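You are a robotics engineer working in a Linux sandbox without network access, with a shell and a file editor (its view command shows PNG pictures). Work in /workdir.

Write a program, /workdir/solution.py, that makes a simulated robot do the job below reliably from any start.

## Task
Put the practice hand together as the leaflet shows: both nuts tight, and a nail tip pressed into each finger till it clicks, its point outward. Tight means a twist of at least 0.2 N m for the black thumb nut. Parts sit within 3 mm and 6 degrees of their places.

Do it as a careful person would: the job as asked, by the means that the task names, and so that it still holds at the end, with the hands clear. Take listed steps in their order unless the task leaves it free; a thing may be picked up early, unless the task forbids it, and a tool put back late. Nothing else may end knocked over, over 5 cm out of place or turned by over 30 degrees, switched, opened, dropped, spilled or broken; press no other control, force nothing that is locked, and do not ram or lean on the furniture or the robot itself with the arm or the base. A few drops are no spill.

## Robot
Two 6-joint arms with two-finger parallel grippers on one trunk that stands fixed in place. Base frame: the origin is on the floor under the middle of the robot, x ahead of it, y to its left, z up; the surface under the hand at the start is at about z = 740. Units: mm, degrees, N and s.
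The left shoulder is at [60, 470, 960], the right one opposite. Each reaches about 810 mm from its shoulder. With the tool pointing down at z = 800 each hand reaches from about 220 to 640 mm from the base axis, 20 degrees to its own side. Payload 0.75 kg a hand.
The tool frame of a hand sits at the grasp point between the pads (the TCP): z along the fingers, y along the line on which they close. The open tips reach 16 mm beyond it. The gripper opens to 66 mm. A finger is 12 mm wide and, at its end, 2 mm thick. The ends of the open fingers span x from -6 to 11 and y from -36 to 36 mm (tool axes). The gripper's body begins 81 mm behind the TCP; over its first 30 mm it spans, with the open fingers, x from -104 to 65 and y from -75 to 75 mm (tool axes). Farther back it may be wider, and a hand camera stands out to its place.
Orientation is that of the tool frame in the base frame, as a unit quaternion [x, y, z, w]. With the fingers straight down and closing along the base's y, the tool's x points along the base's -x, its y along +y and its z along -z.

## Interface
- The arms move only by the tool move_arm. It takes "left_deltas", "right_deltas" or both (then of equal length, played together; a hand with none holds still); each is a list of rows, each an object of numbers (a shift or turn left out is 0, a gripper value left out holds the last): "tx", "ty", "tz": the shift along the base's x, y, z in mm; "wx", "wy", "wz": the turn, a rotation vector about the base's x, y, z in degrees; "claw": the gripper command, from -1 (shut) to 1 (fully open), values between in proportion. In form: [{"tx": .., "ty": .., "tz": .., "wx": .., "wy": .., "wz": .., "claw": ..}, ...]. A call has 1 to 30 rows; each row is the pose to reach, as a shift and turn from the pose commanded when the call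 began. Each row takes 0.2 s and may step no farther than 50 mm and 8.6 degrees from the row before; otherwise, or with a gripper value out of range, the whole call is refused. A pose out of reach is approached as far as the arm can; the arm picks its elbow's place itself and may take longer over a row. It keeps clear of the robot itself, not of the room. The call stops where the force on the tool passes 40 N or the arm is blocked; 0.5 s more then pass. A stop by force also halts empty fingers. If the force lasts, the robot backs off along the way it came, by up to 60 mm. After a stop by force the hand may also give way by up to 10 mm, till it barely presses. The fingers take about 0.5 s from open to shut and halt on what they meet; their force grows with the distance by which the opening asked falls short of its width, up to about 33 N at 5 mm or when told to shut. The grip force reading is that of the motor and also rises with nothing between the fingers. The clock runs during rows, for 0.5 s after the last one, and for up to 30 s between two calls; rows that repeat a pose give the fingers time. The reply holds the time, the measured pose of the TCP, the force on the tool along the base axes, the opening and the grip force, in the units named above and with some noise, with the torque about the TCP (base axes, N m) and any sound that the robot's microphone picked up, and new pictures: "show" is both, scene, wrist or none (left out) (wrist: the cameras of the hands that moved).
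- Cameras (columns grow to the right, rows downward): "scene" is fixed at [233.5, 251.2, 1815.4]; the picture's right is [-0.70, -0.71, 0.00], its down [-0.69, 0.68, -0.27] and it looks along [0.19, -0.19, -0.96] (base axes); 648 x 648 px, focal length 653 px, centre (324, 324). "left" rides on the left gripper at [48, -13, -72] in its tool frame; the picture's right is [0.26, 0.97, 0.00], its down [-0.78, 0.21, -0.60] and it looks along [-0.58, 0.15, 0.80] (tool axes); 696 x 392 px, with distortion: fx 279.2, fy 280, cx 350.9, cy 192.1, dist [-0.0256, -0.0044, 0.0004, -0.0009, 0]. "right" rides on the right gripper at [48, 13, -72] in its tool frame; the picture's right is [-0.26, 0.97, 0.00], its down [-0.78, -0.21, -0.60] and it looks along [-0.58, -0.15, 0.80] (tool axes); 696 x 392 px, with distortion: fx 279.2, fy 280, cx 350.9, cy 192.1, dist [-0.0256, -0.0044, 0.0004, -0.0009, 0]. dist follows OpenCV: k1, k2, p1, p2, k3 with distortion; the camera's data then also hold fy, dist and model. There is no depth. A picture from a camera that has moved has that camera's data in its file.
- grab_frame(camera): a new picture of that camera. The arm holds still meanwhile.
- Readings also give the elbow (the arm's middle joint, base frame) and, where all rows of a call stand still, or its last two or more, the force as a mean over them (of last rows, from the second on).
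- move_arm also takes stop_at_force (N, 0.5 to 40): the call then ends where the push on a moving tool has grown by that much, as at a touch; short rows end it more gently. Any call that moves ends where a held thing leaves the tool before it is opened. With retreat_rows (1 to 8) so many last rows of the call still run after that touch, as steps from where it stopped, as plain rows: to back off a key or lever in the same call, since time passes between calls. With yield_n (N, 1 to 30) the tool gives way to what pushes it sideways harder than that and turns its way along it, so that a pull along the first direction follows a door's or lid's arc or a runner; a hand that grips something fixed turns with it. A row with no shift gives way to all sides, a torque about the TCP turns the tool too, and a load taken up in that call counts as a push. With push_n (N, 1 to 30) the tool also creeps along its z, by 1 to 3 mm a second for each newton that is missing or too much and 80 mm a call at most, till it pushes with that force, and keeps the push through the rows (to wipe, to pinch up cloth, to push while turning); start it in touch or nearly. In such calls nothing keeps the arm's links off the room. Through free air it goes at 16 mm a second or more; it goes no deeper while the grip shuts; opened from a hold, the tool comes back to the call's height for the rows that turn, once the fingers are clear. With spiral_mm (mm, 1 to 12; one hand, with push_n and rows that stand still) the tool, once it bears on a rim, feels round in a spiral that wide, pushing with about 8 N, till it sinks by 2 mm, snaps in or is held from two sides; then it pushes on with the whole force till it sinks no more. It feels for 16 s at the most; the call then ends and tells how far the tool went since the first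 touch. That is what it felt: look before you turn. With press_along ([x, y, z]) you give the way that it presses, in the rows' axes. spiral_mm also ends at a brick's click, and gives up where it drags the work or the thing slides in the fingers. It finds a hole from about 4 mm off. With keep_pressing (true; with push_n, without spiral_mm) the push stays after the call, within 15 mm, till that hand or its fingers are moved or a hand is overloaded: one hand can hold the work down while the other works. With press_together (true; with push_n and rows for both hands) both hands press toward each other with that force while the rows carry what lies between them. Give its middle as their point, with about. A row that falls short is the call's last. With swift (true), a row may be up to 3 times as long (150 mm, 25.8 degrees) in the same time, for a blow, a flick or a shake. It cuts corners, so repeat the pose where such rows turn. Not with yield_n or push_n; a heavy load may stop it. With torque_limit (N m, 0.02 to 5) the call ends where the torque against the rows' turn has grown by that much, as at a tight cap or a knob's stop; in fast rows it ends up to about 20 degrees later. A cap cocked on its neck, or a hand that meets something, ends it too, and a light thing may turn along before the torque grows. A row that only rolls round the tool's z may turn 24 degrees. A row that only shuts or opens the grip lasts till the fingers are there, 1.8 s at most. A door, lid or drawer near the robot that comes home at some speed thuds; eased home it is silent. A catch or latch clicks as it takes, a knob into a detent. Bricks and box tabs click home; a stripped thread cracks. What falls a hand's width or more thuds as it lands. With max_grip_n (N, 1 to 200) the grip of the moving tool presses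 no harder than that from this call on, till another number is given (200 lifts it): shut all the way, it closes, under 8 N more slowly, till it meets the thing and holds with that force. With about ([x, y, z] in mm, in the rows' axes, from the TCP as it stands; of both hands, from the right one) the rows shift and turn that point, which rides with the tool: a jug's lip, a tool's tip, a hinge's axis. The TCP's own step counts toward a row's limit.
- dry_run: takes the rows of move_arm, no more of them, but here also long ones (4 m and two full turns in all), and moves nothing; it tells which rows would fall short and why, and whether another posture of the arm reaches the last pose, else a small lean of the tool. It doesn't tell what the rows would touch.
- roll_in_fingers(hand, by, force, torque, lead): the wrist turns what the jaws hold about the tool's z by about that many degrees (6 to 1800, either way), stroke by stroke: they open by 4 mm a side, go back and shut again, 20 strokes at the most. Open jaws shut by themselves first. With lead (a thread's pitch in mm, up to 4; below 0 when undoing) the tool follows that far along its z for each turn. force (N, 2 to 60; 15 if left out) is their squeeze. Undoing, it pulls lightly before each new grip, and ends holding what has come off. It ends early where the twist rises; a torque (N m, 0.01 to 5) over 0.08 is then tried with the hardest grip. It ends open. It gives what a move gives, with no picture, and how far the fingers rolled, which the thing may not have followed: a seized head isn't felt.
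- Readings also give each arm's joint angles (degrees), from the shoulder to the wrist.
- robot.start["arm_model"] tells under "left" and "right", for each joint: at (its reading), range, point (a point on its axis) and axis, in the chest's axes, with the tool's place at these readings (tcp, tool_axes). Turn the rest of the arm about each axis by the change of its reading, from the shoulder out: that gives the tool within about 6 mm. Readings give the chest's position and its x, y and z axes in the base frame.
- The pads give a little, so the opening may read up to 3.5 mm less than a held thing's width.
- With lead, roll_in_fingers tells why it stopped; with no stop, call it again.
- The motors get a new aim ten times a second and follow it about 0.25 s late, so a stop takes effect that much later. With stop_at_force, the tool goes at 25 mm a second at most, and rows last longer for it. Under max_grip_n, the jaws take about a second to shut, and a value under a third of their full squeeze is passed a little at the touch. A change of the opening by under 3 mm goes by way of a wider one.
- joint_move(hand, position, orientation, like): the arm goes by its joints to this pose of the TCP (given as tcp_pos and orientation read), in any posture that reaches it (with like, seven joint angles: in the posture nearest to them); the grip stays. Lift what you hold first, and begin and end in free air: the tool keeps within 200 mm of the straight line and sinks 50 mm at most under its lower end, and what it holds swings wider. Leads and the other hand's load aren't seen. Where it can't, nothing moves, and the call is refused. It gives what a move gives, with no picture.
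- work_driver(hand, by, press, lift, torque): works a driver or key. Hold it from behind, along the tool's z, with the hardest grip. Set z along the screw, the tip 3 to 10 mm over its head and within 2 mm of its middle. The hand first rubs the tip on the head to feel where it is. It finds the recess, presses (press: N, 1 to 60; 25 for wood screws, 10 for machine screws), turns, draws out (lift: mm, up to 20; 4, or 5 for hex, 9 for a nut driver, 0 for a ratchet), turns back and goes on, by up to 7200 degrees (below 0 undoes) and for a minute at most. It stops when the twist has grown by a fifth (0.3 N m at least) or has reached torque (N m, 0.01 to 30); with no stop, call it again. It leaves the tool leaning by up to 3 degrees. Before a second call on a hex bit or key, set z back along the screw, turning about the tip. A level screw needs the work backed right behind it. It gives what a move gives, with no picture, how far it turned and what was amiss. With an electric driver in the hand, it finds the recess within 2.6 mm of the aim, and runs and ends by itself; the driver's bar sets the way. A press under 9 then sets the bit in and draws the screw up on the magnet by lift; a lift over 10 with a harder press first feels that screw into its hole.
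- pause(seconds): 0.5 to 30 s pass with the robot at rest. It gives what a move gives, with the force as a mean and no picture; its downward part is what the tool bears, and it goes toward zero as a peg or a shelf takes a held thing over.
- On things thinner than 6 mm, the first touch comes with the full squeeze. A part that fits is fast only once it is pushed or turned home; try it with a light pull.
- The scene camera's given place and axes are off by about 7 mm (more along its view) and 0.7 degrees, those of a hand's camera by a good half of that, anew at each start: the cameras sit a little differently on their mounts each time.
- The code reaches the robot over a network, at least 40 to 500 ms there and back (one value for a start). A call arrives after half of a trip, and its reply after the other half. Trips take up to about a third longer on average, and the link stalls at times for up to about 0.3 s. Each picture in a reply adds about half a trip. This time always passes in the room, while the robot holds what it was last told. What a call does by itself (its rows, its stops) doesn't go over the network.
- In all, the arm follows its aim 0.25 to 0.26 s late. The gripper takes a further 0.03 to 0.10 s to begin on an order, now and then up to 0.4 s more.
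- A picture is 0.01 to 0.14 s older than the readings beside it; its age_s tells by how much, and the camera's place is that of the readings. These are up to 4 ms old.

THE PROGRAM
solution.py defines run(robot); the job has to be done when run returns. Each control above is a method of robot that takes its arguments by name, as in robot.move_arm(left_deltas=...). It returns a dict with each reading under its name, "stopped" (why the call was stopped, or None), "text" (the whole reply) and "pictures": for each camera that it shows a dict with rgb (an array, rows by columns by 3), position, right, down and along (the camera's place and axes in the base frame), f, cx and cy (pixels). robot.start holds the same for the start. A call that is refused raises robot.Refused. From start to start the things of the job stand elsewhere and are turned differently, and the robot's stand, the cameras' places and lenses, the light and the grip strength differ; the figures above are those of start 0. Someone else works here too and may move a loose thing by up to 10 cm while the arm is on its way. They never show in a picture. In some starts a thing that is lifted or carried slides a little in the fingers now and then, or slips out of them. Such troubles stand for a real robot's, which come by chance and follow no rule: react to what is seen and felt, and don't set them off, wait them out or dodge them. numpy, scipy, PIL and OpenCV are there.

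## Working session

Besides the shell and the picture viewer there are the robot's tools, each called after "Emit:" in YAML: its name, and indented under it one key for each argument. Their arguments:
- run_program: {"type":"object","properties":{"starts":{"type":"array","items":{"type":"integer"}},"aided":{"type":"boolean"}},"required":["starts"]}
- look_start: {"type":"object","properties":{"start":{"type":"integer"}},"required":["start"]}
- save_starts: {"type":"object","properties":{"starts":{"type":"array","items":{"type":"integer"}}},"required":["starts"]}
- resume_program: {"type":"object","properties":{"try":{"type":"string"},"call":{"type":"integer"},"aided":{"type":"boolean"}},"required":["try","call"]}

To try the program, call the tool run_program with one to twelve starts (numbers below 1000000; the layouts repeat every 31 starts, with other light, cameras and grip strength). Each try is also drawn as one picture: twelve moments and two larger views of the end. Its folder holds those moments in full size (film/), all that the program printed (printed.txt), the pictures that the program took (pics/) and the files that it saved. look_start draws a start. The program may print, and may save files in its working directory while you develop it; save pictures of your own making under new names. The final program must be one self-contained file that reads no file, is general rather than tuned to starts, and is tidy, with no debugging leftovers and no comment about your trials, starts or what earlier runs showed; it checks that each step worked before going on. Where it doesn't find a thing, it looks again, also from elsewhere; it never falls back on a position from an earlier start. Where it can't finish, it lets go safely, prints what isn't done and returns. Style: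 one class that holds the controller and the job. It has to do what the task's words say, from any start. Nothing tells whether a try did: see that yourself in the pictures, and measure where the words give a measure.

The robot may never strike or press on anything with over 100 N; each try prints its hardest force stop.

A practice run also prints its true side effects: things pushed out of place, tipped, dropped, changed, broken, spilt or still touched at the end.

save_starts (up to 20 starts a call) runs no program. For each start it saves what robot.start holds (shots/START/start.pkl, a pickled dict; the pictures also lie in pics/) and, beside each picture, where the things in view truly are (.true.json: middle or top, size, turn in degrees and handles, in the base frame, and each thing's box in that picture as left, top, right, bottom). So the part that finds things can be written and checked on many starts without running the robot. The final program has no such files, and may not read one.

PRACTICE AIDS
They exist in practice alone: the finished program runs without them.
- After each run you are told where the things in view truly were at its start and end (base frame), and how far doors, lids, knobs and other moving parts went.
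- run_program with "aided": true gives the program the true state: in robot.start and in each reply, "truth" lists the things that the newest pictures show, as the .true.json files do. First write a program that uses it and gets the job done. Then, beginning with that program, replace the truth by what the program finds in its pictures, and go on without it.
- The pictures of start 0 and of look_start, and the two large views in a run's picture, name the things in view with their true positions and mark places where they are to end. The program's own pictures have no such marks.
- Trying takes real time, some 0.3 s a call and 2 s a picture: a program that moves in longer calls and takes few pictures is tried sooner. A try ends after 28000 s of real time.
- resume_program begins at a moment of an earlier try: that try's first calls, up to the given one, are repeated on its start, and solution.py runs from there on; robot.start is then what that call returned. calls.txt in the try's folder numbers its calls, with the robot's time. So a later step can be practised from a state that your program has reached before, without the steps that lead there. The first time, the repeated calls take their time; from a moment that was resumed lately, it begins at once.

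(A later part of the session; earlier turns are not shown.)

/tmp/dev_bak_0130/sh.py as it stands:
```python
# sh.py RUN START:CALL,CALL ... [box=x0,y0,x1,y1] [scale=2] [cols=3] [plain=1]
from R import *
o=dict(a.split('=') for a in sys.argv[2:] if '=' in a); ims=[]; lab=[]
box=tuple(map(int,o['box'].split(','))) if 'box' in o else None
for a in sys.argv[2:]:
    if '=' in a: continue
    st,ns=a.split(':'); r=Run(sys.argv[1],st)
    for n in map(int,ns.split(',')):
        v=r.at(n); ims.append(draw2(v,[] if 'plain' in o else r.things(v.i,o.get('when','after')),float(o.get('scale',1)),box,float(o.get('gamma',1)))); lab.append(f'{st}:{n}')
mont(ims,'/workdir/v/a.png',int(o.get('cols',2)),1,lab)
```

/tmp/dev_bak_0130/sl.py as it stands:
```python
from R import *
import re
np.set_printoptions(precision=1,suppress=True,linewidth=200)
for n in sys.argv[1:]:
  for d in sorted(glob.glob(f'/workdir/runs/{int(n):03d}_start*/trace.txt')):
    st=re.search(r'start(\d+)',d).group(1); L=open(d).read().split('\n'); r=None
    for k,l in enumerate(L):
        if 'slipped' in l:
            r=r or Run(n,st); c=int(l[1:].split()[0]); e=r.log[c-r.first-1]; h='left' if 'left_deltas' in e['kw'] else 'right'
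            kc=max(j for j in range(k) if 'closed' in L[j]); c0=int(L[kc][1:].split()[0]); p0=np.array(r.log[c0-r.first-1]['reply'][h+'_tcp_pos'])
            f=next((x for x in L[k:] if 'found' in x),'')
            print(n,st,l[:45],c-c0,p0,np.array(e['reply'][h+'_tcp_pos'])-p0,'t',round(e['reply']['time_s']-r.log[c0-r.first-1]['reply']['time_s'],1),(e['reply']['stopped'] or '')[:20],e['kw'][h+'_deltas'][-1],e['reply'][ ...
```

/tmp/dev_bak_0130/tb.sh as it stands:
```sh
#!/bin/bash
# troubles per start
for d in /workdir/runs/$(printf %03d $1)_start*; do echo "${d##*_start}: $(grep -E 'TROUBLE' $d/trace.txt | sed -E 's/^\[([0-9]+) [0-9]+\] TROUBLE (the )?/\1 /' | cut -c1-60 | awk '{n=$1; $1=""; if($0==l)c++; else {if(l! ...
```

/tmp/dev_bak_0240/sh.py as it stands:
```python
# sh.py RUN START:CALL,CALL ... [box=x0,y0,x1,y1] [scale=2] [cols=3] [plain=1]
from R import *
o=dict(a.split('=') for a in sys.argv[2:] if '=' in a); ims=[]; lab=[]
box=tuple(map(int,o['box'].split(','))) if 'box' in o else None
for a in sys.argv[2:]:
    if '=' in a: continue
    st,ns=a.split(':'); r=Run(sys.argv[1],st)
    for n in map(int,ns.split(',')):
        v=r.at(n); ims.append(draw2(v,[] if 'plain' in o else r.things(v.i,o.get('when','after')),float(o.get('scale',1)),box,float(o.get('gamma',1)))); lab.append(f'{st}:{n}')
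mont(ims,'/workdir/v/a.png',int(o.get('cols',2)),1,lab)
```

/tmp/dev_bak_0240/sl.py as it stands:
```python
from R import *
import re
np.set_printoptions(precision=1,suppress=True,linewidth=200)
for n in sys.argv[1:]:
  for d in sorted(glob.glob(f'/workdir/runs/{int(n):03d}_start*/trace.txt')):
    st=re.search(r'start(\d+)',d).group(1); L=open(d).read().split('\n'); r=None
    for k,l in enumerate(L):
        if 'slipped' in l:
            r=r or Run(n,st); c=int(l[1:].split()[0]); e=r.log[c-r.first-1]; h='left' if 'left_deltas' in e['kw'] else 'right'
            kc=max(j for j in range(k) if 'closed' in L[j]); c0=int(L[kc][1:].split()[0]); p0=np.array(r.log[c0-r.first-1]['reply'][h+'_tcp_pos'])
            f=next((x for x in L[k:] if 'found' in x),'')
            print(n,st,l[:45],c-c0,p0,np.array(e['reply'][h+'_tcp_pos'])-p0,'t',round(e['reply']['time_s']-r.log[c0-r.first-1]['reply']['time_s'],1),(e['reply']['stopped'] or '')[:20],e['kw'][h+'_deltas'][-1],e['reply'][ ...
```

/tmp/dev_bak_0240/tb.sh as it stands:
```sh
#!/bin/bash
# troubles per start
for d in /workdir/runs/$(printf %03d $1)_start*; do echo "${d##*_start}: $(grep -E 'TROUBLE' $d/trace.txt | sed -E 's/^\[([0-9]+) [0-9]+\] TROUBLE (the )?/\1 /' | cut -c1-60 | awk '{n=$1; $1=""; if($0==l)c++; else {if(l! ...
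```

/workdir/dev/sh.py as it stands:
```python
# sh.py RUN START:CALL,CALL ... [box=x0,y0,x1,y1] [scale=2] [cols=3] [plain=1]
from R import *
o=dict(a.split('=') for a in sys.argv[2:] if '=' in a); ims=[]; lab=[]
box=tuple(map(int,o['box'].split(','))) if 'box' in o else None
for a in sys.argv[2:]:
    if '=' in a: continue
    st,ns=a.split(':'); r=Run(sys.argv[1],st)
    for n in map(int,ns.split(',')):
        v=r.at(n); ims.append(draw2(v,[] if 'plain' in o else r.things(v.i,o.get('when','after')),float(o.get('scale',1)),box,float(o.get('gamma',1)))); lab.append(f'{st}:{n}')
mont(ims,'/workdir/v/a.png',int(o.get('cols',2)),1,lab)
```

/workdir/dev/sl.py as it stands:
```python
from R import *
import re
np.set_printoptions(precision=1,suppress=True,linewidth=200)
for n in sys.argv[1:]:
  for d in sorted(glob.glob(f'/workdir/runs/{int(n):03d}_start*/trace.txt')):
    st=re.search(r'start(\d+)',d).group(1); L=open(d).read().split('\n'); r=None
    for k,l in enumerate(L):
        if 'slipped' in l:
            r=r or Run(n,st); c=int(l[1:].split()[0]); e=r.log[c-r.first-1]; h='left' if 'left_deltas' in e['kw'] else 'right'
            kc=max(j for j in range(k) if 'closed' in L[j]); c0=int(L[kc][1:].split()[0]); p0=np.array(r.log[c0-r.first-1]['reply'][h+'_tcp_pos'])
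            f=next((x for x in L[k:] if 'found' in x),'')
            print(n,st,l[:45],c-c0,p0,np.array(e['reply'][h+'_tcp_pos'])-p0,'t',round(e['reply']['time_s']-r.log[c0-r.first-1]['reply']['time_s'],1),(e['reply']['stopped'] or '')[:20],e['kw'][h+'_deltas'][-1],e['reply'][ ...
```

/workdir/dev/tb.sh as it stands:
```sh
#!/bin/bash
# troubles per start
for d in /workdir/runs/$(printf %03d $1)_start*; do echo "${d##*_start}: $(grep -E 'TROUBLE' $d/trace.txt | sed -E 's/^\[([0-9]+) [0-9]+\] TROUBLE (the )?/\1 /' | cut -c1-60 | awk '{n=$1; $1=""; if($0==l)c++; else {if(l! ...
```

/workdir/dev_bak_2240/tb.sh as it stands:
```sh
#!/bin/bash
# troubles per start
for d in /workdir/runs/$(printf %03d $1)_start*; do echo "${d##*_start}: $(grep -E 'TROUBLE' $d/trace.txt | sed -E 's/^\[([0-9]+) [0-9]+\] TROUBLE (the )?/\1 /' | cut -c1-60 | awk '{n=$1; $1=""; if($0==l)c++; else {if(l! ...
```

Emit:
run_program:
  starts: [234,238,239,241,242,243,244,245,247,248,249,223]
  aided: true

```text
start 234: the program ran to its end; ended at 2219 s after 989 calls; force stops 0; side effects: none; picture: runs/035_start234/film.png
truly, at the start (base frame, mm): hand rest middle [461.0, 25.0, 784.0], turned -90.0 degrees; round riser middle [296.0, 270.0, 752.0], turned 10.0 degrees; round riser middle [278.0, 75.0, 749.0], turned 149.0 degrees; finger bolster middle [338.0, 429.0, 758.0], turned 10.0 degrees; palm shell middle [496.0, 257.0, 755.0], turned -117.0 degrees; practice thumb middle [530.0, -148.0, 755.0], turned -93.0 degrees; medium practice finger middle [529.0, -90.0, 755.0], turned -89.0 degrees; long practice finger middle [579.0, -282.0, 755.0], turned -171.0 degrees; medium practice finger middle [494.0, -284.0, 755.0], turned 79.0 degrees; short practice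 finger middle [608.0, -387.0, 749.0], turned -98.0 degrees; domed hand shell middle [537.0, 426.0, 752.0], turned 43.0 degrees; black thumb nut middle [294.0, -110.0, 746.0], turned 51.0 degrees; black thumb nut middle [453.0, -194.0, 752.0], turned 101.0 degrees; red nail tip middle [408.0, -130.0, 757.0], turned -90.0 degrees; red nail tip middle [408.0, -180.0, 757.0], turned -90.0 degrees; red nail tip middle [408.0, -230.0, 757.0], turned -90.0 degrees
truly, at the end (base frame, mm): hand rest middle [385.0, 44.0, 784.0], turned -4.0 degrees; round riser middle [396.0, 71.0, 767.0], turned 66.0 degrees; round riser middle [401.0, 136.0, 767.0], turned 124.0 degrees; finger bolster middle [386.0, 14.0, 772.0], turned -173.0 degrees; palm shell middle [406.0, 320.0, 755.0], turned -60.0 degrees; practice thumb middle [530.0, -148.0, 755.0], turned -93.0 degrees; medium practice finger middle [529.0, -90.0, 755.0], turned -89.0 degrees; long practice finger middle [579.0, -282.0, 755.0], turned -171.0 degrees; medium practice finger middle [494.0, -284.0, 755.0], turned 79.0 degrees; short practice finger middle [608.0, -387.0, 749.0], turned -98.0 degrees; domed hand shell middle [537.0, 426.0, 752.0], turned 43.0 degrees; black thumb nut middle [294.0, -110.0, 746.0], turned 51.0 degrees; black thumb nut middle [453.0, -194.0, 752.0], turned 102.0 degrees; red nail tip middle [408.0, -130.0, 757.0], turned -90.0 degrees; red nail tip middle [408.0, -180.0, 757.0], turned -90.0 degrees; red nail tip middle [408.0, -230.0, 757.0], turned -90.0 degrees
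Not done: fit the bolster, and the 21 steps after it.
wall 1931 cpu 220

start 238: the program ran to its end; ended at 2205 s after 849 calls; force stops 0; side effects: none; picture: runs/035_start238/film.png
truly, at the start (base frame, mm): hand rest middle [500.0, -52.0, 784.0], turned -72.0 degrees; round riser middle [275.0, 203.0, 749.0], turned -39.0 degrees; round riser middle [321.0, -40.0, 755.0], turned -122.0 degrees; finger bolster middle [402.0, 330.0, 760.0], turned 103.0 degrees; palm shell middle [524.0, 133.0, 755.0], turned -90.0 degrees; practice thumb middle [480.0, -486.0, 749.0], turned -36.0 degrees; medium practice finger middle [350.0, -250.0, 755.0], turned -18.0 degrees; long practice finger middle [344.0, -472.0, 753.0], turned 173.0 degrees; medium practice finger middle [299.0, -136.0, 753.0], turned 148.0 degrees; short practice finger middle [553.0, -266.0, 755.0], turned 24.0 degrees; domed hand shell middle [599.0, 287.0, 753.0], turned -108.0 degrees; black thumb nut middle [274.0, -226.0, 746.0], turned 124.0 degrees; black thumb nut middle [609.0, -351.0, 752.0], turned -54.0 degrees; red nail tip middle [413.0, -202.0, 757.0], turned -90.0 degrees; red nail tip middle [412.0, -252.0, 757.0], turned -90.0 degrees; red nail tip middle [412.0, -302.0, 757.0], turned -90.0 degrees
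truly, at the end (base frame, mm): hand rest middle [401.0, 35.0, 784.0], turned -21.0 degrees; round riser middle [178.0, 104.0, 59.0], turned -47.0 degrees; round riser middle [442.0, 118.0, 767.0], turned 115.0 degrees; finger bolster middle [402.0, 330.0, 760.0], turned 103.0 degrees; palm shell middle [518.0, 475.0, 749.0], turned -90.0 degrees; practice thumb middle [480.0, -486.0, 749.0], turned -36.0 degrees; medium practice finger middle [350.0, -250.0, 755.0], turned -18.0 degrees; long practice finger middle [290.0, -485.0, 752.0], turned 145.0 degrees; medium practice finger middle [299.0, -136.0, 753.0], turned 148.0 degrees; short practice finger middle [553.0, -266.0, 755.0], turned 24.0 degrees; domed hand shell middle [599.0, 287.0, 753.0], turned -108.0 degrees; black thumb nut middle [274.0, -226.0, 746.0], turned 124.0 degrees; black thumb nut middle [609.0, -351.0, 752.0], turned -54.0 degrees; red nail tip middle [412.0, -202.0, 757.0], turned -90.0 degrees; red nail tip middle [412.0, -252.0, 757.0], turned -90.0 degrees; red nail tip middle [412.0, -302.0, 757.0], turned -90.0 degrees
Not done: fit the front riser, and the 22 steps after it.
wall 2161 cpu 219

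start 239: the program ran to its end; ended at 5993 s after 2781 calls; force stops 0; side effects: none; picture: runs/035_start239/film.png
truly, at the start (base frame, mm): hand rest middle [433.0, 48.0, 784.0], turned 93.0 degrees; round riser middle [594.0, 71.0, 755.0], turned 158.0 degrees; round riser middle [514.0, -87.0, 755.0], turned 176.0 degrees; finger bolster middle [397.0, 402.0, 760.0], turned -27.0 degrees; palm shell middle [333.0, 249.0, 755.0], turned 121.0 degrees; practice thumb middle [567.0, -319.0, 755.0], turned 156.0 degrees; medium practice finger middle [619.0, -193.0, 753.0], turned 157.0 degrees; long practice finger middle [303.0, -261.0, 754.0], turned -77.0 degrees; medium practice finger middle [489.0, -187.0, 755.0], turned 107.0 degrees; short practice finger middle [340.0, -108.0, 755.0], turned -108.0 degrees; domed hand shell middle [557.0, 371.0, 753.0], turned -171.0 degrees; black thumb nut middle [266.0, -107.0, 746.0], turned -54.0 degrees; black thumb nut middle [413.0, -460.0, 746.0], turned -48.0 degrees; red nail tip middle [409.0, -121.0, 757.0], turned -90.0 degrees; red nail tip middle [409.0, -171.0, 757.0], turned -90.0 degrees; red nail tip middle [409.0, -221.0, 757.0], turned -90.0 degrees
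truly, at the end (base frame, mm): hand rest middle [364.0, 48.0, 784.0], turned -3.0 degrees; finger bolster middle [370.0, -34.0, 772.0], turned 177.0 degrees; palm shell middle [376.0, 93.0, 785.0], turned -4.0 degrees; practice thumb middle [315.0, 69.0, 795.0], turned -53.0 degrees; medium practice finger middle [382.0, -4.0, 795.0], turned -3.0 degrees; long practice finger middle [355.0, -8.0, 795.0], turned -9.0 degrees; medium practice finger middle [329.0, 0.0, 795.0], turned -17.0 degrees; short practice finger middle [413.0, 2.0, 795.0], turned 15.0 degrees; domed hand shell middle [376.0, 94.0, 801.0], turned -3.0 degrees; black thumb nut middle [376.0, 74.0, 815.0], turned -118.0 degrees; black thumb nut middle [379.0, 140.0, 815.0], turned 125.0 degrees; red nail tip middle [484.0, -247.0, 760.0], turned 51.0 degrees; red nail tip middle [317.0, -38.0, 796.0], turned -18.0 degrees; red nail tip middle [380.0, -44.0, 796.0], turned -3.0 degrees; red nail tip middle [288.0, 49.0, 796.0], turned -53.0 degrees; red nail tip middle [348.0, -53.0, 796.0], turned -9.0 degrees
Not done: fit the nail of the little finger, and the 5 steps after it.
wall 5349 cpu 499

start 241: the program ran to its end; ended at 3402 s after 2192 calls; force stops 0; side effects: none; picture: runs/035_start241/film.png
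truly, at the start (base frame, mm): hand rest middle [461.0, 25.0, 784.0], turned -90.0 degrees; round riser middle [269.0, -51.0, 749.0], turned 70.0 degrees; round riser middle [302.0, 10.0, 753.0], turned 76.0 degrees; finger bolster middle [434.0, 341.0, 760.0], turned 159.0 degrees; palm shell middle [517.0, 205.0, 755.0], turned -90.0 degrees; practice thumb middle [527.0, -290.0, 755.0], turned 94.0 degrees; medium practice finger middle [600.0, -171.0, 755.0], turned -10.0 degrees; long practice finger middle [570.0, -453.0, 749.0], turned 172.0 degrees; medium practice finger middle [289.0, -331.0, 749.0], turned -164.0 degrees; short practice finger middle [355.0, -362.0, 755.0], turned -12.0 degrees; domed hand shell middle [595.0, 379.0, 753.0], turned -94.0 degrees; black thumb nut middle [613.0, -248.0, 750.0], turned 112.0 degrees; black thumb nut middle [316.0, -249.0, 752.0], turned 68.0 degrees; red nail tip middle [408.0, -130.0, 757.0], turned -90.0 degrees; red nail tip middle [408.0, -180.0, 757.0], turned -90.0 degrees; red nail tip middle [408.0, -230.0, 757.0], turned -90.0 degrees
truly, at the end (base frame, mm): hand rest middle [386.0, 46.0, 784.0], turned 2.0 degrees; round riser middle [393.0, 140.0, 767.0], turned 114.0 degrees; round riser middle [395.0, 73.0, 767.0], turned -12.0 degrees; finger bolster middle [535.0, -104.0, 760.0], turned 60.0 degrees; palm shell middle [405.0, 496.0, 749.0], turned -90.0 degrees; practice thumb middle [527.0, -290.0, 755.0], turned 94.0 degrees; medium practice finger middle [599.0, -171.0, 755.0], turned -11.0 degrees; long practice finger middle [570.0, -453.0, 749.0], turned 172.0 degrees; medium practice finger middle [289.0, -331.0, 749.0], turned -164.0 degrees; short practice finger middle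 [358.0, -362.0, 755.0], turned -4.0 degrees; domed hand shell middle [595.0, 379.0, 753.0], turned -94.0 degrees; black thumb nut middle [615.0, -247.0, 749.0], turned 110.0 degrees; black thumb nut middle [316.0, -249.0, 752.0], turned 68.0 degrees; red nail tip middle [408.0, -130.0, 757.0], turned -90.0 degrees; red nail tip middle [408.0, -180.0, 757.0], turned -90.0 degrees; red nail tip middle [408.0, -230.0, 757.0], turned -90.0 degrees
Not done: fit the bolster, and the 21 steps after it.
wall 3452 cpu 122

start 242: the program ran to its end; ended at 2534 s after 1270 calls; force stops 0; side effects: none; picture: runs/035_start242/film.png
truly, at the start (base frame, mm): hand rest middle [477.0, 32.0, 784.0], turned -90.0 degrees; round riser middle [285.0, 91.0, 749.0], turned 178.0 degrees; round riser middle [284.0, 199.0, 749.0], turned 116.0 degrees; finger bolster middle [351.0, 309.0, 760.0], turned 95.0 degrees; palm shell middle [534.0, 212.0, 755.0], turned -90.0 degrees; practice thumb middle [315.0, -371.0, 751.0], turned -152.0 degrees; medium practice finger middle [446.0, -381.0, 749.0], turned -88.0 degrees; long practice finger middle [542.0, -332.0, 755.0], turned -90.0 degrees; medium practice finger middle [575.0, -240.0, 755.0], turned 79.0 degrees; short practice finger middle [343.0, -149.0, 755.0], turned -85.0 degrees; domed hand shell middle [520.0, 424.0, 752.0], turned 141.0 degrees; black thumb nut middle [282.0, -263.0, 746.0], turned 131.0 degrees; black thumb nut middle [544.0, -446.0, 746.0], turned -94.0 degrees; red nail tip middle [423.0, -123.0, 757.0], turned -90.0 degrees; red nail tip middle [422.0, -173.0, 757.0], turned -90.0 degrees; red nail tip middle [422.0, -223.0, 757.0], turned -90.0 degrees
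truly, at the end (base frame, mm): hand rest middle [381.0, 230.0, 784.0], turned -14.0 degrees; finger bolster middle [370.0, 148.0, 772.0], turned -14.0 degrees; palm shell middle [402.0, 272.0, 785.0], turned -14.0 degrees; practice thumb middle [338.0, 259.0, 795.0], turned -63.0 degrees; medium practice finger middle [392.0, 175.0, 795.0], turned -10.0 degrees; long practice finger middle [363.0, 177.0, 795.0], turned -19.0 degrees; medium practice finger middle [339.0, 190.0, 795.0], turned -29.0 degrees; short practice finger middle [421.0, 176.0, 795.0], turned 2.0 degrees; domed hand shell middle [403.0, 273.0, 801.0], turned -13.0 degrees; black thumb nut middle [398.0, 254.0, 815.0], turned 145.0 degrees; black thumb nut middle [414.0, 318.0, 815.0], turned 5.0 degrees; red nail tip middle [385.0, 136.0, 796.0], turned -11.0 degrees; red nail tip middle [319.0, 155.0, 798.0], turned -29.0 degrees; red nail tip middle [349.0, 134.0, 796.0], turned -19.0 degrees; red nail tip middle [423.0, 144.0, 796.0], turned 4.0 degrees; red nail tip middle [307.0, 244.0, 797.0], turned -62.0 degrees
The practice hand is put together.
wall 2704 cpu 185

start 243: the program ran to its end; ended at 1552 s after 869 calls; force stops 0; side effects: none; picture: runs/035_start243/film.png
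truly, at the start (base frame, mm): hand rest middle [461.0, -25.0, 784.0], turned -90.0 degrees; round riser middle [285.0, -146.0, 749.0], turned 68.0 degrees; round riser middle [294.0, 40.0, 749.0], turned -110.0 degrees; finger bolster middle [334.0, 119.0, 760.0], turned -170.0 degrees; palm shell middle [517.0, 155.0, 755.0], turned -90.0 degrees; practice thumb middle [271.0, -378.0, 749.0], turned 176.0 degrees; medium practice finger middle [619.0, -196.0, 749.0], turned 177.0 degrees; long practice finger middle [531.0, -194.0, 755.0], turned -115.0 degrees; medium practice finger middle [529.0, -392.0, 755.0], turned 71.0 degrees; short practice finger middle [503.0, -494.0, 749.0], turned -130.0 degrees; domed hand shell middle [528.0, 388.0, 751.0], turned 66.0 degrees; black thumb nut middle [332.0, -404.0, 752.0], turned 157.0 degrees; black thumb nut middle [319.0, -470.0, 746.0], turned 21.0 degrees; red nail tip middle [408.0, -180.0, 757.0], turned -90.0 degrees; red nail tip middle [408.0, -230.0, 757.0], turned -90.0 degrees; red nail tip middle [408.0, -280.0, 757.0], turned -90.0 degrees
truly, at the end (base frame, mm): hand rest middle [368.0, -6.0, 784.0], turned -23.0 degrees; finger bolster middle [344.0, -84.0, 772.0], turned -23.0 degrees; palm shell middle [394.0, 32.0, 785.0], turned -25.0 degrees; practice thumb middle [329.0, 31.0, 795.0], turned -73.0 degrees; medium practice finger middle [368.0, -62.0, 795.0], turned -18.0 degrees; long practice finger middle [341.0, -56.0, 795.0], turned -27.0 degrees; medium practice finger middle [318.0, -38.0, 795.0], turned -36.0 degrees; short practice finger middle [397.0, -66.0, 795.0], turned -6.0 degrees; domed hand shell middle [395.0, 32.0, 801.0], turned -23.0 degrees; black thumb nut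 middle [414.0, 75.0, 815.0], turned -75.0 degrees; black thumb nut middle [388.0, 15.0, 815.0], turned 53.0 degrees; red nail tip middle [393.0, -98.0, 796.0], turned -6.0 degrees; red nail tip middle [356.0, -99.0, 796.0], turned -18.0 degrees; red nail tip middle [320.0, -97.0, 796.0], turned -28.0 degrees; red nail tip middle [296.0, 21.0, 796.0], turned -73.0 degrees; red nail tip middle [295.0, -70.0, 797.0], turned -36.0 degrees
The practice hand is put together.
wall 1804 cpu 93

start 244: the program ran to its end; ended at 1590 s after 857 calls; force stops 0; side effects: none; picture: runs/035_start244/film.png
truly, at the start (base frame, mm): hand rest middle [461.0, 25.0, 784.0], turned -90.0 degrees; round riser middle [622.0, 169.0, 749.0], turned -24.0 degrees; round riser middle [285.0, 223.0, 749.0], turned -156.0 degrees; finger bolster middle [331.0, 379.0, 760.0], turned 55.0 degrees; palm shell middle [517.0, 205.0, 755.0], turned -90.0 degrees; practice thumb middle [473.0, -461.0, 749.0], turned 122.0 degrees; medium practice finger middle [598.0, -292.0, 755.0], turned 93.0 degrees; long practice finger middle [491.0, -106.0, 755.0], turned 69.0 degrees; medium practice finger middle [494.0, -256.0, 755.0], turned -152.0 degrees; short practice finger middle [313.0, -219.0, 755.0], turned -27.0 degrees; domed hand shell middle [506.0, 362.0, 753.0], turned 98.0 degrees; black thumb nut middle [625.0, -91.0, 746.0], turned 36.0 degrees; black thumb nut middle [352.0, -415.0, 746.0], turned -33.0 degrees; red nail tip middle [408.0, -130.0, 757.0], turned -90.0 degrees; red nail tip middle [408.0, -180.0, 757.0], turned -90.0 degrees; red nail tip middle [408.0, -230.0, 757.0], turned -90.0 degrees
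truly, at the end (base frame, mm): hand rest middle [370.0, 54.0, 784.0], turned -15.0 degrees; finger bolster middle [358.0, -28.0, 772.0], turned 165.0 degrees; palm shell middle [391.0, 96.0, 785.0], turned -16.0 degrees; practice thumb middle [327.0, 85.0, 795.0], turned -64.0 degrees; medium practice finger middle [380.0, 0.0, 795.0], turned -10.0 degrees; long practice finger middle [351.0, 1.0, 795.0], turned -18.0 degrees; medium practice finger middle [325.0, 16.0, 795.0], turned -29.0 degrees; short practice finger middle [408.0, -1.0, 795.0], turned 2.0 degrees; domed hand shell middle [391.0, 96.0, 801.0], turned -16.0 degrees; black thumb nut middle [387.0, 77.0, 815.0], turned 95.0 degrees; black thumb nut middle [404.0, 141.0, 815.0], turned -156.0 degrees; red nail tip middle [409.0, -35.0, 796.0], turned 2.0 degrees; red nail tip middle [337.0, -43.0, 796.0], turned -20.0 degrees; red nail tip middle [306.0, -18.0, 796.0], turned -31.0 degrees; red nail tip middle [373.0, -40.0, 796.0], turned -10.0 degrees; red nail tip middle [296.0, 70.0, 797.0], turned -66.0 degrees
The practice hand is put together.
wall 1925 cpu 94

start 245: the program ran to its end; ended at 3394 s after 1265 calls; force stops 0; side effects: none; picture: runs/035_start245/film.png
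truly, at the start (base frame, mm): hand rest middle [511.0, -25.0, 784.0], turned -90.0 degrees; round riser middle [399.0, -177.0, 755.0], turned -11.0 degrees; round riser middle [673.0, 180.0, 749.0], turned -76.0 degrees; finger bolster middle [383.0, 257.0, 760.0], turned -42.0 degrees; palm shell middle [567.0, 155.0, 755.0], turned -90.0 degrees; practice thumb middle [658.0, -390.0, 755.0], turned 44.0 degrees; medium practice finger middle [556.0, -459.0, 749.0], turned 82.0 degrees; long practice finger middle [375.0, -396.0, 755.0], turned -166.0 degrees; medium practice finger middle [572.0, -284.0, 755.0], turned -90.0 degrees; short practice finger middle [505.0, -171.0, 755.0], turned -2.0 degrees; domed hand shell middle [543.0, 365.0, 753.0], turned -135.0 degrees; black thumb nut middle [338.0, -72.0, 746.0], turned -101.0 degrees; black thumb nut middle [433.0, -419.0, 752.0], turned -122.0 degrees; red nail tip middle [458.0, -180.0, 757.0], turned -90.0 degrees; red nail tip middle [458.0, -230.0, 757.0], turned -90.0 degrees; red nail tip middle [458.0, -280.0, 757.0], turned -90.0 degrees
truly, at the end (base frame, mm): hand rest middle [429.0, 15.0, 784.0], turned -20.0 degrees; round riser middle [470.0, 99.0, 767.0], turned -121.0 degrees; round riser middle [492.0, 53.0, 771.0], turned -44.0 degrees; finger bolster middle [383.0, 257.0, 760.0], turned -42.0 degrees; palm shell middle [408.0, 495.0, 749.0], turned 90.0 degrees; practice thumb middle [658.0, -389.0, 755.0], turned 44.0 degrees; medium practice finger middle [556.0, -459.0, 749.0], turned 82.0 degrees; long practice finger middle [375.0, -396.0, 755.0], turned -166.0 degrees; medium practice finger middle [572.0, -284.0, 755.0], turned -90.0 degrees; short practice finger middle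 [505.0, -171.0, 755.0], turned -2.0 degrees; domed hand shell middle [543.0, 365.0, 753.0], turned -135.0 degrees; black thumb nut middle [382.0, -256.0, 752.0], turned -101.0 degrees; black thumb nut middle [433.0, -419.0, 752.0], turned -122.0 degrees; red nail tip middle [458.0, -180.0, 757.0], turned -90.0 degrees; red nail tip middle [458.0, -380.0, 757.0], turned -90.0 degrees
Not done: fit the front riser, and the 22 steps after it.
wall 2614 cpu 305

start 247: the program ran to its end; ended at 2199 s after 1021 calls; force stops 0; side effects: none; picture: runs/035_start247/film.png
truly, at the start (base frame, mm): hand rest middle [466.0, 34.0, 784.0], turned -90.0 degrees; round riser middle [358.0, -126.0, 755.0], turned -19.0 degrees; round riser middle [433.0, 424.0, 754.0], turned -113.0 degrees; finger bolster middle [361.0, 241.0, 760.0], turned -169.0 degrees; palm shell middle [522.0, 215.0, 755.0], turned -90.0 degrees; practice thumb middle [287.0, -86.0, 752.0], turned -34.0 degrees; medium practice finger middle [534.0, -118.0, 755.0], turned 115.0 degrees; long practice finger middle [503.0, -299.0, 755.0], turned -75.0 degrees; medium practice finger middle [533.0, -223.0, 755.0], turned 89.0 degrees; short practice finger middle [278.0, -294.0, 749.0], turned -16.0 degrees; domed hand shell middle [524.0, 332.0, 753.0], turned 94.0 degrees; black thumb nut middle [488.0, -440.0, 746.0], turned -14.0 degrees; black thumb nut middle [337.0, -421.0, 746.0], turned 9.0 degrees; red nail tip middle [413.0, -121.0, 757.0], turned -90.0 degrees; red nail tip middle [413.0, -171.0, 757.0], turned -90.0 degrees; red nail tip middle [413.0, -221.0, 757.0], turned -90.0 degrees
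truly, at the end (base frame, mm): hand rest middle [383.0, 66.0, 784.0], turned -3.0 degrees; round riser middle [394.0, 93.0, 767.0], turned 155.0 degrees; round riser middle [398.0, 159.0, 767.0], turned -70.0 degrees; finger bolster middle [395.0, 46.0, 772.0], turned 6.0 degrees; palm shell middle [561.0, 505.0, 749.0], turned -90.0 degrees; practice thumb middle [561.0, -498.0, 749.0], turned -89.0 degrees; medium practice finger middle [534.0, -118.0, 755.0], turned 115.0 degrees; long practice finger middle [503.0, -299.0, 755.0], turned -75.0 degrees; medium practice finger middle [533.0, -223.0, 755.0], turned 89.0 degrees; short practice finger middle [278.0, -294.0, 749.0], turned -16.0 degrees; domed hand shell middle [524.0, 332.0, 753.0], turned 94.0 degrees; black thumb nut middle [488.0, -440.0, 746.0], turned -14.0 degrees; black thumb nut middle [337.0, -421.0, 746.0], turned 9.0 degrees; red nail tip middle [413.0, -121.0, 757.0], turned -90.0 degrees; red nail tip middle [413.0, -171.0, 757.0], turned -90.0 degrees; red nail tip middle [413.0, -221.0, 757.0], turned -90.0 degrees
Not done: fit the bolster, and the 21 steps after it.
wall 1871 cpu 181

start 248: the program ran to its end; ended at 3846 s after 2418 calls; force stops 0; side effects: none; picture: runs/035_start248/film.png
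truly, at the start (base frame, mm): hand rest middle [461.0, 25.0, 784.0], turned -90.0 degrees; round riser middle [294.0, 133.0, 749.0], turned -126.0 degrees; round riser middle [286.0, -86.0, 749.0], turned 83.0 degrees; finger bolster middle [320.0, 371.0, 760.0], turned 64.0 degrees; palm shell middle [517.0, 205.0, 755.0], turned -90.0 degrees; practice thumb middle [553.0, -327.0, 755.0], turned -65.0 degrees; medium practice finger middle [578.0, -139.0, 755.0], turned 74.0 degrees; long practice finger middle [333.0, -429.0, 749.0], turned 116.0 degrees; medium practice finger middle [498.0, -90.0, 755.0], turned 93.0 degrees; short practice finger middle [583.0, -422.0, 749.0], turned -153.0 degrees; domed hand shell middle [547.0, 370.0, 753.0], turned -133.0 degrees; black thumb nut middle [616.0, -236.0, 747.0], turned 127.0 degrees; black thumb nut middle [561.0, -264.0, 752.0], turned 22.0 degrees; red nail tip middle [408.0, -130.0, 757.0], turned -90.0 degrees; red nail tip middle [408.0, -180.0, 757.0], turned -90.0 degrees; red nail tip middle [408.0, -230.0, 757.0], turned -90.0 degrees
truly, at the end (base frame, mm): hand rest middle [391.0, 60.0, 784.0], turned -4.0 degrees; round riser middle [408.0, 152.0, 767.0], turned -147.0 degrees; round riser middle [403.0, 87.0, 767.0], turned 106.0 degrees; finger bolster middle [483.0, -233.0, 760.0], turned 89.0 degrees; palm shell middle [556.0, 545.0, 749.0], turned 90.0 degrees; practice thumb middle [553.0, -327.0, 755.0], turned -65.0 degrees; medium practice finger middle [578.0, -139.0, 755.0], turned 74.0 degrees; long practice finger middle [333.0, -429.0, 749.0], turned 116.0 degrees; medium practice finger middle [498.0, -90.0, 755.0], turned 94.0 degrees; short practice finger middle [583.0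, -422.0, 749.0], turned -153.0 degrees; domed hand shell middle [547.0, 370.0, 753.0], turned -133.0 degrees; black thumb nut middle [617.0, -236.0, 747.0], turned 126.0 degrees; black thumb nut middle [561.0, -264.0, 752.0], turned 22.0 degrees; red nail tip middle [408.0, -130.0, 757.0], turned -90.0 degrees; red nail tip middle [408.0, -180.0, 757.0], turned -90.0 degrees; red nail tip middle [408.0, -230.0, 757.0], turned -90.0 degrees
Not done: fit the bolster, and the 21 steps after it.
wall 3806 cpu 131

start 249: the program ran to its end; ended at 3717 s after 1498 calls; force stops 0; side effects: hand riser on the floor; picture: runs/035_start249/film.png
truly, at the start (base frame, mm): hand rest middle [461.0, 25.0, 784.0], turned -90.0 degrees; round riser middle [283.0, 150.0, 749.0], turned -149.0 degrees; round riser middle [283.0, 284.0, 749.0], turned 110.0 degrees; finger bolster middle [421.0, 246.0, 760.0], turned 96.0 degrees; palm shell middle [538.0, 247.0, 755.0], turned 91.0 degrees; practice thumb middle [491.0, -247.0, 755.0], turned 73.0 degrees; medium practice finger middle [555.0, -111.0, 755.0], turned 60.0 degrees; long practice finger middle [556.0, -359.0, 755.0], turned -16.0 degrees; medium practice finger middle [621.0, -231.0, 749.0], turned -8.0 degrees; short practice finger middle [513.0, -184.0, 755.0], turned 63.0 degrees; domed hand shell middle [504.0, 420.0, 752.0], turned -134.0 degrees; black thumb nut middle [483.0, -99.0, 752.0], turned -98.0 degrees; black thumb nut middle [284.0, -126.0, 746.0], turned -131.0 degrees; red nail tip middle [408.0, -130.0, 757.0], turned -90.0 degrees; red nail tip middle [408.0, -180.0, 757.0], turned -90.0 degrees; red nail tip middle [408.0, -230.0, 757.0], turned -90.0 degrees
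truly, at the end (base frame, mm): hand rest middle [393.0, 62.0, 784.0], turned -17.0 degrees; round riser middle [429.0, 148.0, 767.0], turned 66.0 degrees; finger bolster middle [357.0, 544.0, 754.0], turned -179.0 degrees; palm shell middle [538.0, 247.0, 755.0], turned 91.0 degrees; practice thumb middle [491.0, -247.0, 755.0], turned 73.0 degrees; medium practice finger middle [555.0, -111.0, 755.0], turned 60.0 degrees; long practice finger middle [556.0, -359.0, 755.0], turned -15.0 degrees; medium practice finger middle [621.0, -231.0, 749.0], turned -8.0 degrees; short practice finger middle [513.0, -184.0, 755.0], turned 63.0 degrees; domed hand shell middle [504.0, 420.0, 752.0], turned -134.0 degrees; black thumb nut middle [483.0, -99.0, 752.0], turned -98.0 degrees; black thumb nut middle [284.0, -126.0, 746.0], turned -131.0 degrees; red nail tip middle [408.0, -130.0, 757.0], turned -90.0 degrees; red nail tip middle [408.0, -180.0, 757.0], turned -90.0 degrees; red nail tip middle [408.0, -230.0, 757.0], turned -90.0 degrees; red nail tip middle [408.0, -280.0, 757.0], turned -90.0 degrees
Not done: fit the front riser, and the 22 steps after it.
wall 2916 cpu 385

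start 223: the program ran to its end; ended at 2708 s after 1747 calls; force stops 0; side effects: none; picture: runs/035_start223/film.png
truly, at the start (base frame, mm): hand rest middle [461.0, 25.0, 784.0], turned -90.0 degrees; round riser middle [340.0, 155.0, 755.0], turned 60.0 degrees; round riser middle [319.0, 211.0, 755.0], turned -169.0 degrees; finger bolster middle [335.0, 403.0, 760.0], turned -50.0 degrees; palm shell middle [517.0, 205.0, 755.0], turned -90.0 degrees; practice thumb middle [587.0, -241.0, 755.0], turned 3.0 degrees; medium practice finger middle [522.0, -130.0, 755.0], turned -90.0 degrees; long practice finger middle [469.0, -439.0, 749.0], turned -144.0 degrees; medium practice finger middle [450.0, -93.0, 755.0], turned 95.0 degrees; short practice finger middle [279.0, -238.0, 749.0], turned 154.0 degrees; domed hand shell middle [511.0, 420.0, 752.0], turned -111.0 degrees; black thumb nut middle [345.0, -353.0, 752.0], turned -42.0 degrees; black thumb nut middle [342.0, -122.0, 752.0], turned 129.0 degrees; red nail tip middle [408.0, -130.0, 757.0], turned -90.0 degrees; red nail tip middle [408.0, -180.0, 757.0], turned -90.0 degrees; red nail tip middle [408.0, -230.0, 757.0], turned -90.0 degrees
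truly, at the end (base frame, mm): hand rest middle [413.0, 32.0, 784.0], turned -16.0 degrees; round riser middle [448.0, 119.0, 767.0], turned -17.0 degrees; round riser middle [431.0, 55.0, 767.0], turned -170.0 degrees; finger bolster middle [481.0, 221.0, 760.0], turned 150.0 degrees; palm shell middle [358.0, 545.0, 749.0], turned -90.0 degrees; practice thumb middle [587.0, -241.0, 755.0], turned 3.0 degrees; medium practice finger middle [522.0, -130.0, 755.0], turned -90.0 degrees; long practice finger middle [469.0, -439.0, 749.0], turned -144.0 degrees; medium practice finger middle [333.0, -480.0, 749.0], turned 90.0 degrees; short practice finger middle [279.0, -238.0, 749.0], turned 154.0 degrees; domed hand shell middle [511.0, 421.0, 752.0], turned -111.0 degrees; black thumb nut middle [345.0, -353.0, 752.0], turned -42.0 degrees; black thumb nut middle [342.0, -122.0, 752.0], turned 129.0 degrees; red nail tip middle [408.0, -130.0, 757.0], turned -90.0 degrees; red nail tip middle [408.0, -180.0, 757.0], turned -90.0 degrees; red nail tip middle [408.0, -230.0, 757.0], turned -90.0 degrees
Not done: fit the bolster, and the 21 steps after it.
wall 2789 cpu 155
```

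```bash
cd /workdir/dev; for d in ../runs/035_*; do echo "${d##*start}: $(grep DROP $d/trace.txt | sed -E 's/^\[([0-9]+) [0-9]+\] NOTE DROP/\1/; s/\.0//g; s/\.//g' | tr '\n' ';')"; done; bash tb.sh 35 | sed -E 's/[0-9]+ [a-z ]+ dropped(; )?//g' | cut -c1-330
```

```text
223: 173 riser [-149 -32 91] [319, 211, 755] 0;246 bolster [-23 20 100] [419, 247, 760] 180;
234: 212 bolster [80 5 38] [386, 14, 772] 180;
238: 152 riser [-96 -58 90] [170, 102, 70] 115;
239: 222 bolster [5 -11 77] [358, 25, 772] 0;348 long finger [120 -6 74] [340, -108, 755] 0;423 medium finger [271 159 76] [525, -336, 755] 0;503 dome [-47 10 50] [377, 90, 801] 0;534 nut [-88 7 91] [555, 45, 758] 90;
241: 178 riser [-21 8 94] [361, 57, 767] 0;227 bolster [7 -12 104] [380, 16, 772] 180;
242: 196 bolster [78 5 41] [382, -25, 781] 22;277 palm [-82 12 90] [437, 228, 761] 5;371 long finger [134 95 76] [376, -37, 772] 0;468 dome [-90 2 80] [363, 133, 806] 30;514 nut [-88 10 92] [349, 111, 772] 120;
243: 529 nut [442 147 11] [320, -470, 746] 0;720 nail [58 24 77] [375, -91, 790] 44;
244: 219 bolster [79 4 71] [361, -6, 772] 0;267 palm [-172 62 97] [529, 296, 764] 7;341 medium finger [257 205 16] [493, -257, 755] 0;461 dome [-121 37 90] [474, 213, 758] 8;
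245: 346 riser [-29 5 91] [492, 53, 771] 90;
247: 153 riser [-96 5 90] [413, 202, 759] 90;228 riser [-27 10 24] [394, 93, 767] 0;250 bolster [75 6 38] [395, 46, 772] 180;
248: 209 bolster [77 3 96] [447, -49, 778] 162;
249: 148 riser [-96 3 92] [283, 284, 749] 0;
223: 297 bolster is not where it was x2; 374 no bolster is to be found x2; 643 bolster does not go on x8
234: 305 bolster is not where it was x3; 469 no bolster is to be found x9
238: 316 riser is not where it was x2; 373 riser is out of reach; 390 riser is not where it was x2; 481 riser is not properly in the jaws; 485 riser is not where it was; 573 no riser is to be found; 616 riser is not where it was; 711 no riser is to be found; 756 riser is not where it was x3
239: 514 nut is not where it was; 608 nut is not where it was; 760 nut does not lie as it was put down; 955 nail slipped out of the jaws x3; 1897 no nail is to be found x13
241: 379 bolster has shifted in the jaws; 603 bolster does not go on x3; 1084 bolster has shifted in the jaws; 1314 bolster does not go on x2; 1538 bolster has shifted in the jaws; 1686 bolster does not go on x4
242: 224 bolster has shifted in the jaws; 635 nut is out of reach; 652 nut is not where it was; 713 no nut is to be found; 766 nut slipped out of the jaws; 777 nut is not where it was; 839 rest is not where it was
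243: 782 stopped in row 1 (right hand): the held thing left the t; 787 nail is not where it was
244: 177 front riser has shifted in the jaws; 
245: 154 rear riser has shifted in the jaws; 173 riser slipped out of the jaws; 443 riser is not where it was; 528 no riser is to be found x4; 883 riser is not where it was x3; 1106 no riser is to be found; 1153 riser is not where it was; 1245 no riser is to be found; 1262 riser is not where it was
247:  x2; 320 bolster is not where it was x12
248: 60 palm is not where it was; 472 bolster does not go on x5; 1357 jaws did not get round the bolster; 1515 bolster does not go on x6
249: 244 riser is not where it was x2; 546 no riser is to be found x3; 739 riser is not where it was x2; 914 no riser is to be found x2; 1046 riser is not where it was; 1137 no riser is to be found x4; 1495 riser is not where it was
```

```bash
cd /workdir/dev; python3 sl.py 26 28 29 32 34 | cut -c1-200 | head -40; python3 sh.py 35 234:218,220 247:256,258 245:352,354 cols=3 | tail -1
```

```text
26 11 [181 364] TROUBLE the riser slipped out of th 1 [529.9 486.2 763.8] [ 0.3  0.  17.9] t 2.2 stopped in row 6 (le 6 0.0  riser 0.93 [541.6 500.2 743.5 1.8 0.9]
26 11 [353 633] TROUBLE the long finger slipped out 2 [ 634.8 -378.6  761.4] [-41.5  41.3  76.4] t 4.3 stopped in row 9 (ri 30 0.0  long finger 0.97 [623.9 -351.7 743.6 120.6 9.7]
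26 12 [222 414] TROUBLE the bolster slipped out of  1 [405.6 321.9 769.8] [-0.5  0.1 19.9] t 2.7 stopped in row 6 (le 6 0.0  bolster 0.98 [397.2 329.7 745.2 44.2 1.1]
26 12 [583 983] TROUBLE the dome slipped out of the 2 [564.8 194.4 767.3] [-28.1 -35.7  97.9] t 4.6 stopped in row 11 (l 19 0.0 
26 13 [253 538] TROUBLE the thumb slipped out of th 2 [ 567.6 -141.8  764.7] [-116.2  147.8   90.7] t 5.5 stopped in row 13 (r 18 0.0  thumb 0.95 [547. -41.3 745.9 -116.2 0.]
26 13 [313 681] TROUBLE the medium finger slipped o 2 [ 552.  -479.1  759.5] [ 8.  90.2 67.4] t 4.6 stopped in row 8 (ri 23 0.0  medium finger 0.97 [527.3 -455.7 757.6 -159.7 173.9]
26 38 [373 618] TROUBLE the dome slipped out of the 2 [603.2 376.8 767.2] [-234.7 -254.8   90.6] t 6.5 stopped in row 19 (l 19 0.0 
26 38 [594 1108] TROUBLE the dome slipped out of th 4 [348.3 147.2 833.2] [-11.1 104.  -40.9] t 12.8 stopped in row 18 (l 18 0.0  dome 0.88 [303.6 265.2 745.6 172.3 6.]
28 20 [378 667] TROUBLE the thumb slipped out of th 1 [ 627.9 -304.3  761.3] [-0.8 -0.3 17.7] t 1.8  6 0.0  thumb 0.97 [643. -275.2 741.6 96.4 2.4]
28 20 [397 710] TROUBLE the thumb slipped out of th 2 [ 629.7 -304.4  762.8] [ -56.1 -105.1   49.4] t 5.2 stopped in row 14 (r 20 0.0  thumb 0.98 [593.7 -355.6 747.4 135.4 8.5]
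29 35 [216 394] TROUBLE the bolster slipped out of  2 [370.8 368.5 769.7] [  0.2 -15.   96.6] t 4.6 stopped in row 10 (l 30 0.0  bolster 0.97 [362.2 369.9 746.6 62.3 0.]
29 35 [767 1296] TROUBLE the nail slipped out of th 23 [ 418.  -254.8  775.1] [-58.4 270.4  59.6] t 35.1 stopped in row 10 (r 10 0.0  nail 0.86 [331. 68.3 805.6 15.6 142.]
29 42 [672 1268] TROUBLE the nail slipped out of th 2 [ 417.8 -181.   774.1] [-35.1 155.6  62.1] t 5.4 stopped in row 13 (r 14 0.0  nail 0.99 [360.3 -86.9 752.6 54.8 28.5]
29 51 [424 786] TROUBLE the dome slipped out of the 1 [450.8 359.1 765.2] [ 0.4  0.2 21.2] t 2.9 stopped in row 6 (le 6 0.0  dome 0.97 [470.7 380.7 746.3 40.1 0.5]
29 56 [228 462] TROUBLE the palm slipped out of the 6 [378.5 498.  768.1] [  -9.4 -357.8  112.6] t 13.0 stopped in row 5 (le 6 0.0  palm 0.85 [359.3 156. 758. -127. 0.1]
29 59 [69 167] TROUBLE the palm slipped out of the  2 [560.6 153.4 775.4] [-24.6 187.9  45.9] t 5.1 stopped in row 13 (l 28 0.0  palm 0.93 [539.7 344.4 759.3 -119. 10.9]
32 122 [194 435] TROUBLE the riser slipped out of th 2 [374.3 122.4 765. ] [153.  103.5  30.1] t 4.9 stopped in row 11 (l 11 0.0  riser 0.82 [457.7 173.3 759.1 -177.2 90.6]
32 122 [486 981] TROUBLE the medium finger slipped o 2 [ 562.1 -425.4  764.3] [-3.3 -2.4 77.7] t 4.4 stopped in row 7 (ri 30 0.0  medium finger 0.91 [548.4 -430.8 740.5 151.7 0.2]
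32 139 [179 447] TROUBLE the medium finger slipped o 1 [349.4 -48.4 761.2] [ 0.3 -0.4 19.4] t 2.0  6 0.0  medium finger 0.72 [321.6 -71.8 749.1 -112.6 79.2]
34 233 [248 499] TROUBLE the palm slipped out of the 1 [560.9 475.6 770.5] [ 1.1 -0.5 20.5] t 2.7 stopped in row 6 (le 6 0.0  palm 0.81 [559.2 465.6 740.4 0.2 0.2]
34 233 [294 580] TROUBLE the thumb slipped out of th 2 [ 619.9 -187.6  764.6] [-12.8 -59.7  44.4] t 4.2 stopped in row 8 (ri 17 0.0  thumb 0.8 [589.1 -275.7 756.7 51.7 75.4]
34 233 [330 656] TROUBLE the thumb slipped out of th 2 [ 387.9 -526.3  758.8] [24.4 27.6 91.4] t 4.1 stopped in row 8 (ri 28 0.0  thumb 0.91 [387.5 -538.3 740.8 -179.5 0.1]
34 235 [287 614] TROUBLE the palm slipped out of the 2 [563.9 473.  769.4] [-126.2 -390.8   94.9] t 7.5 stopped in row 22 (l 22 0.0 
```

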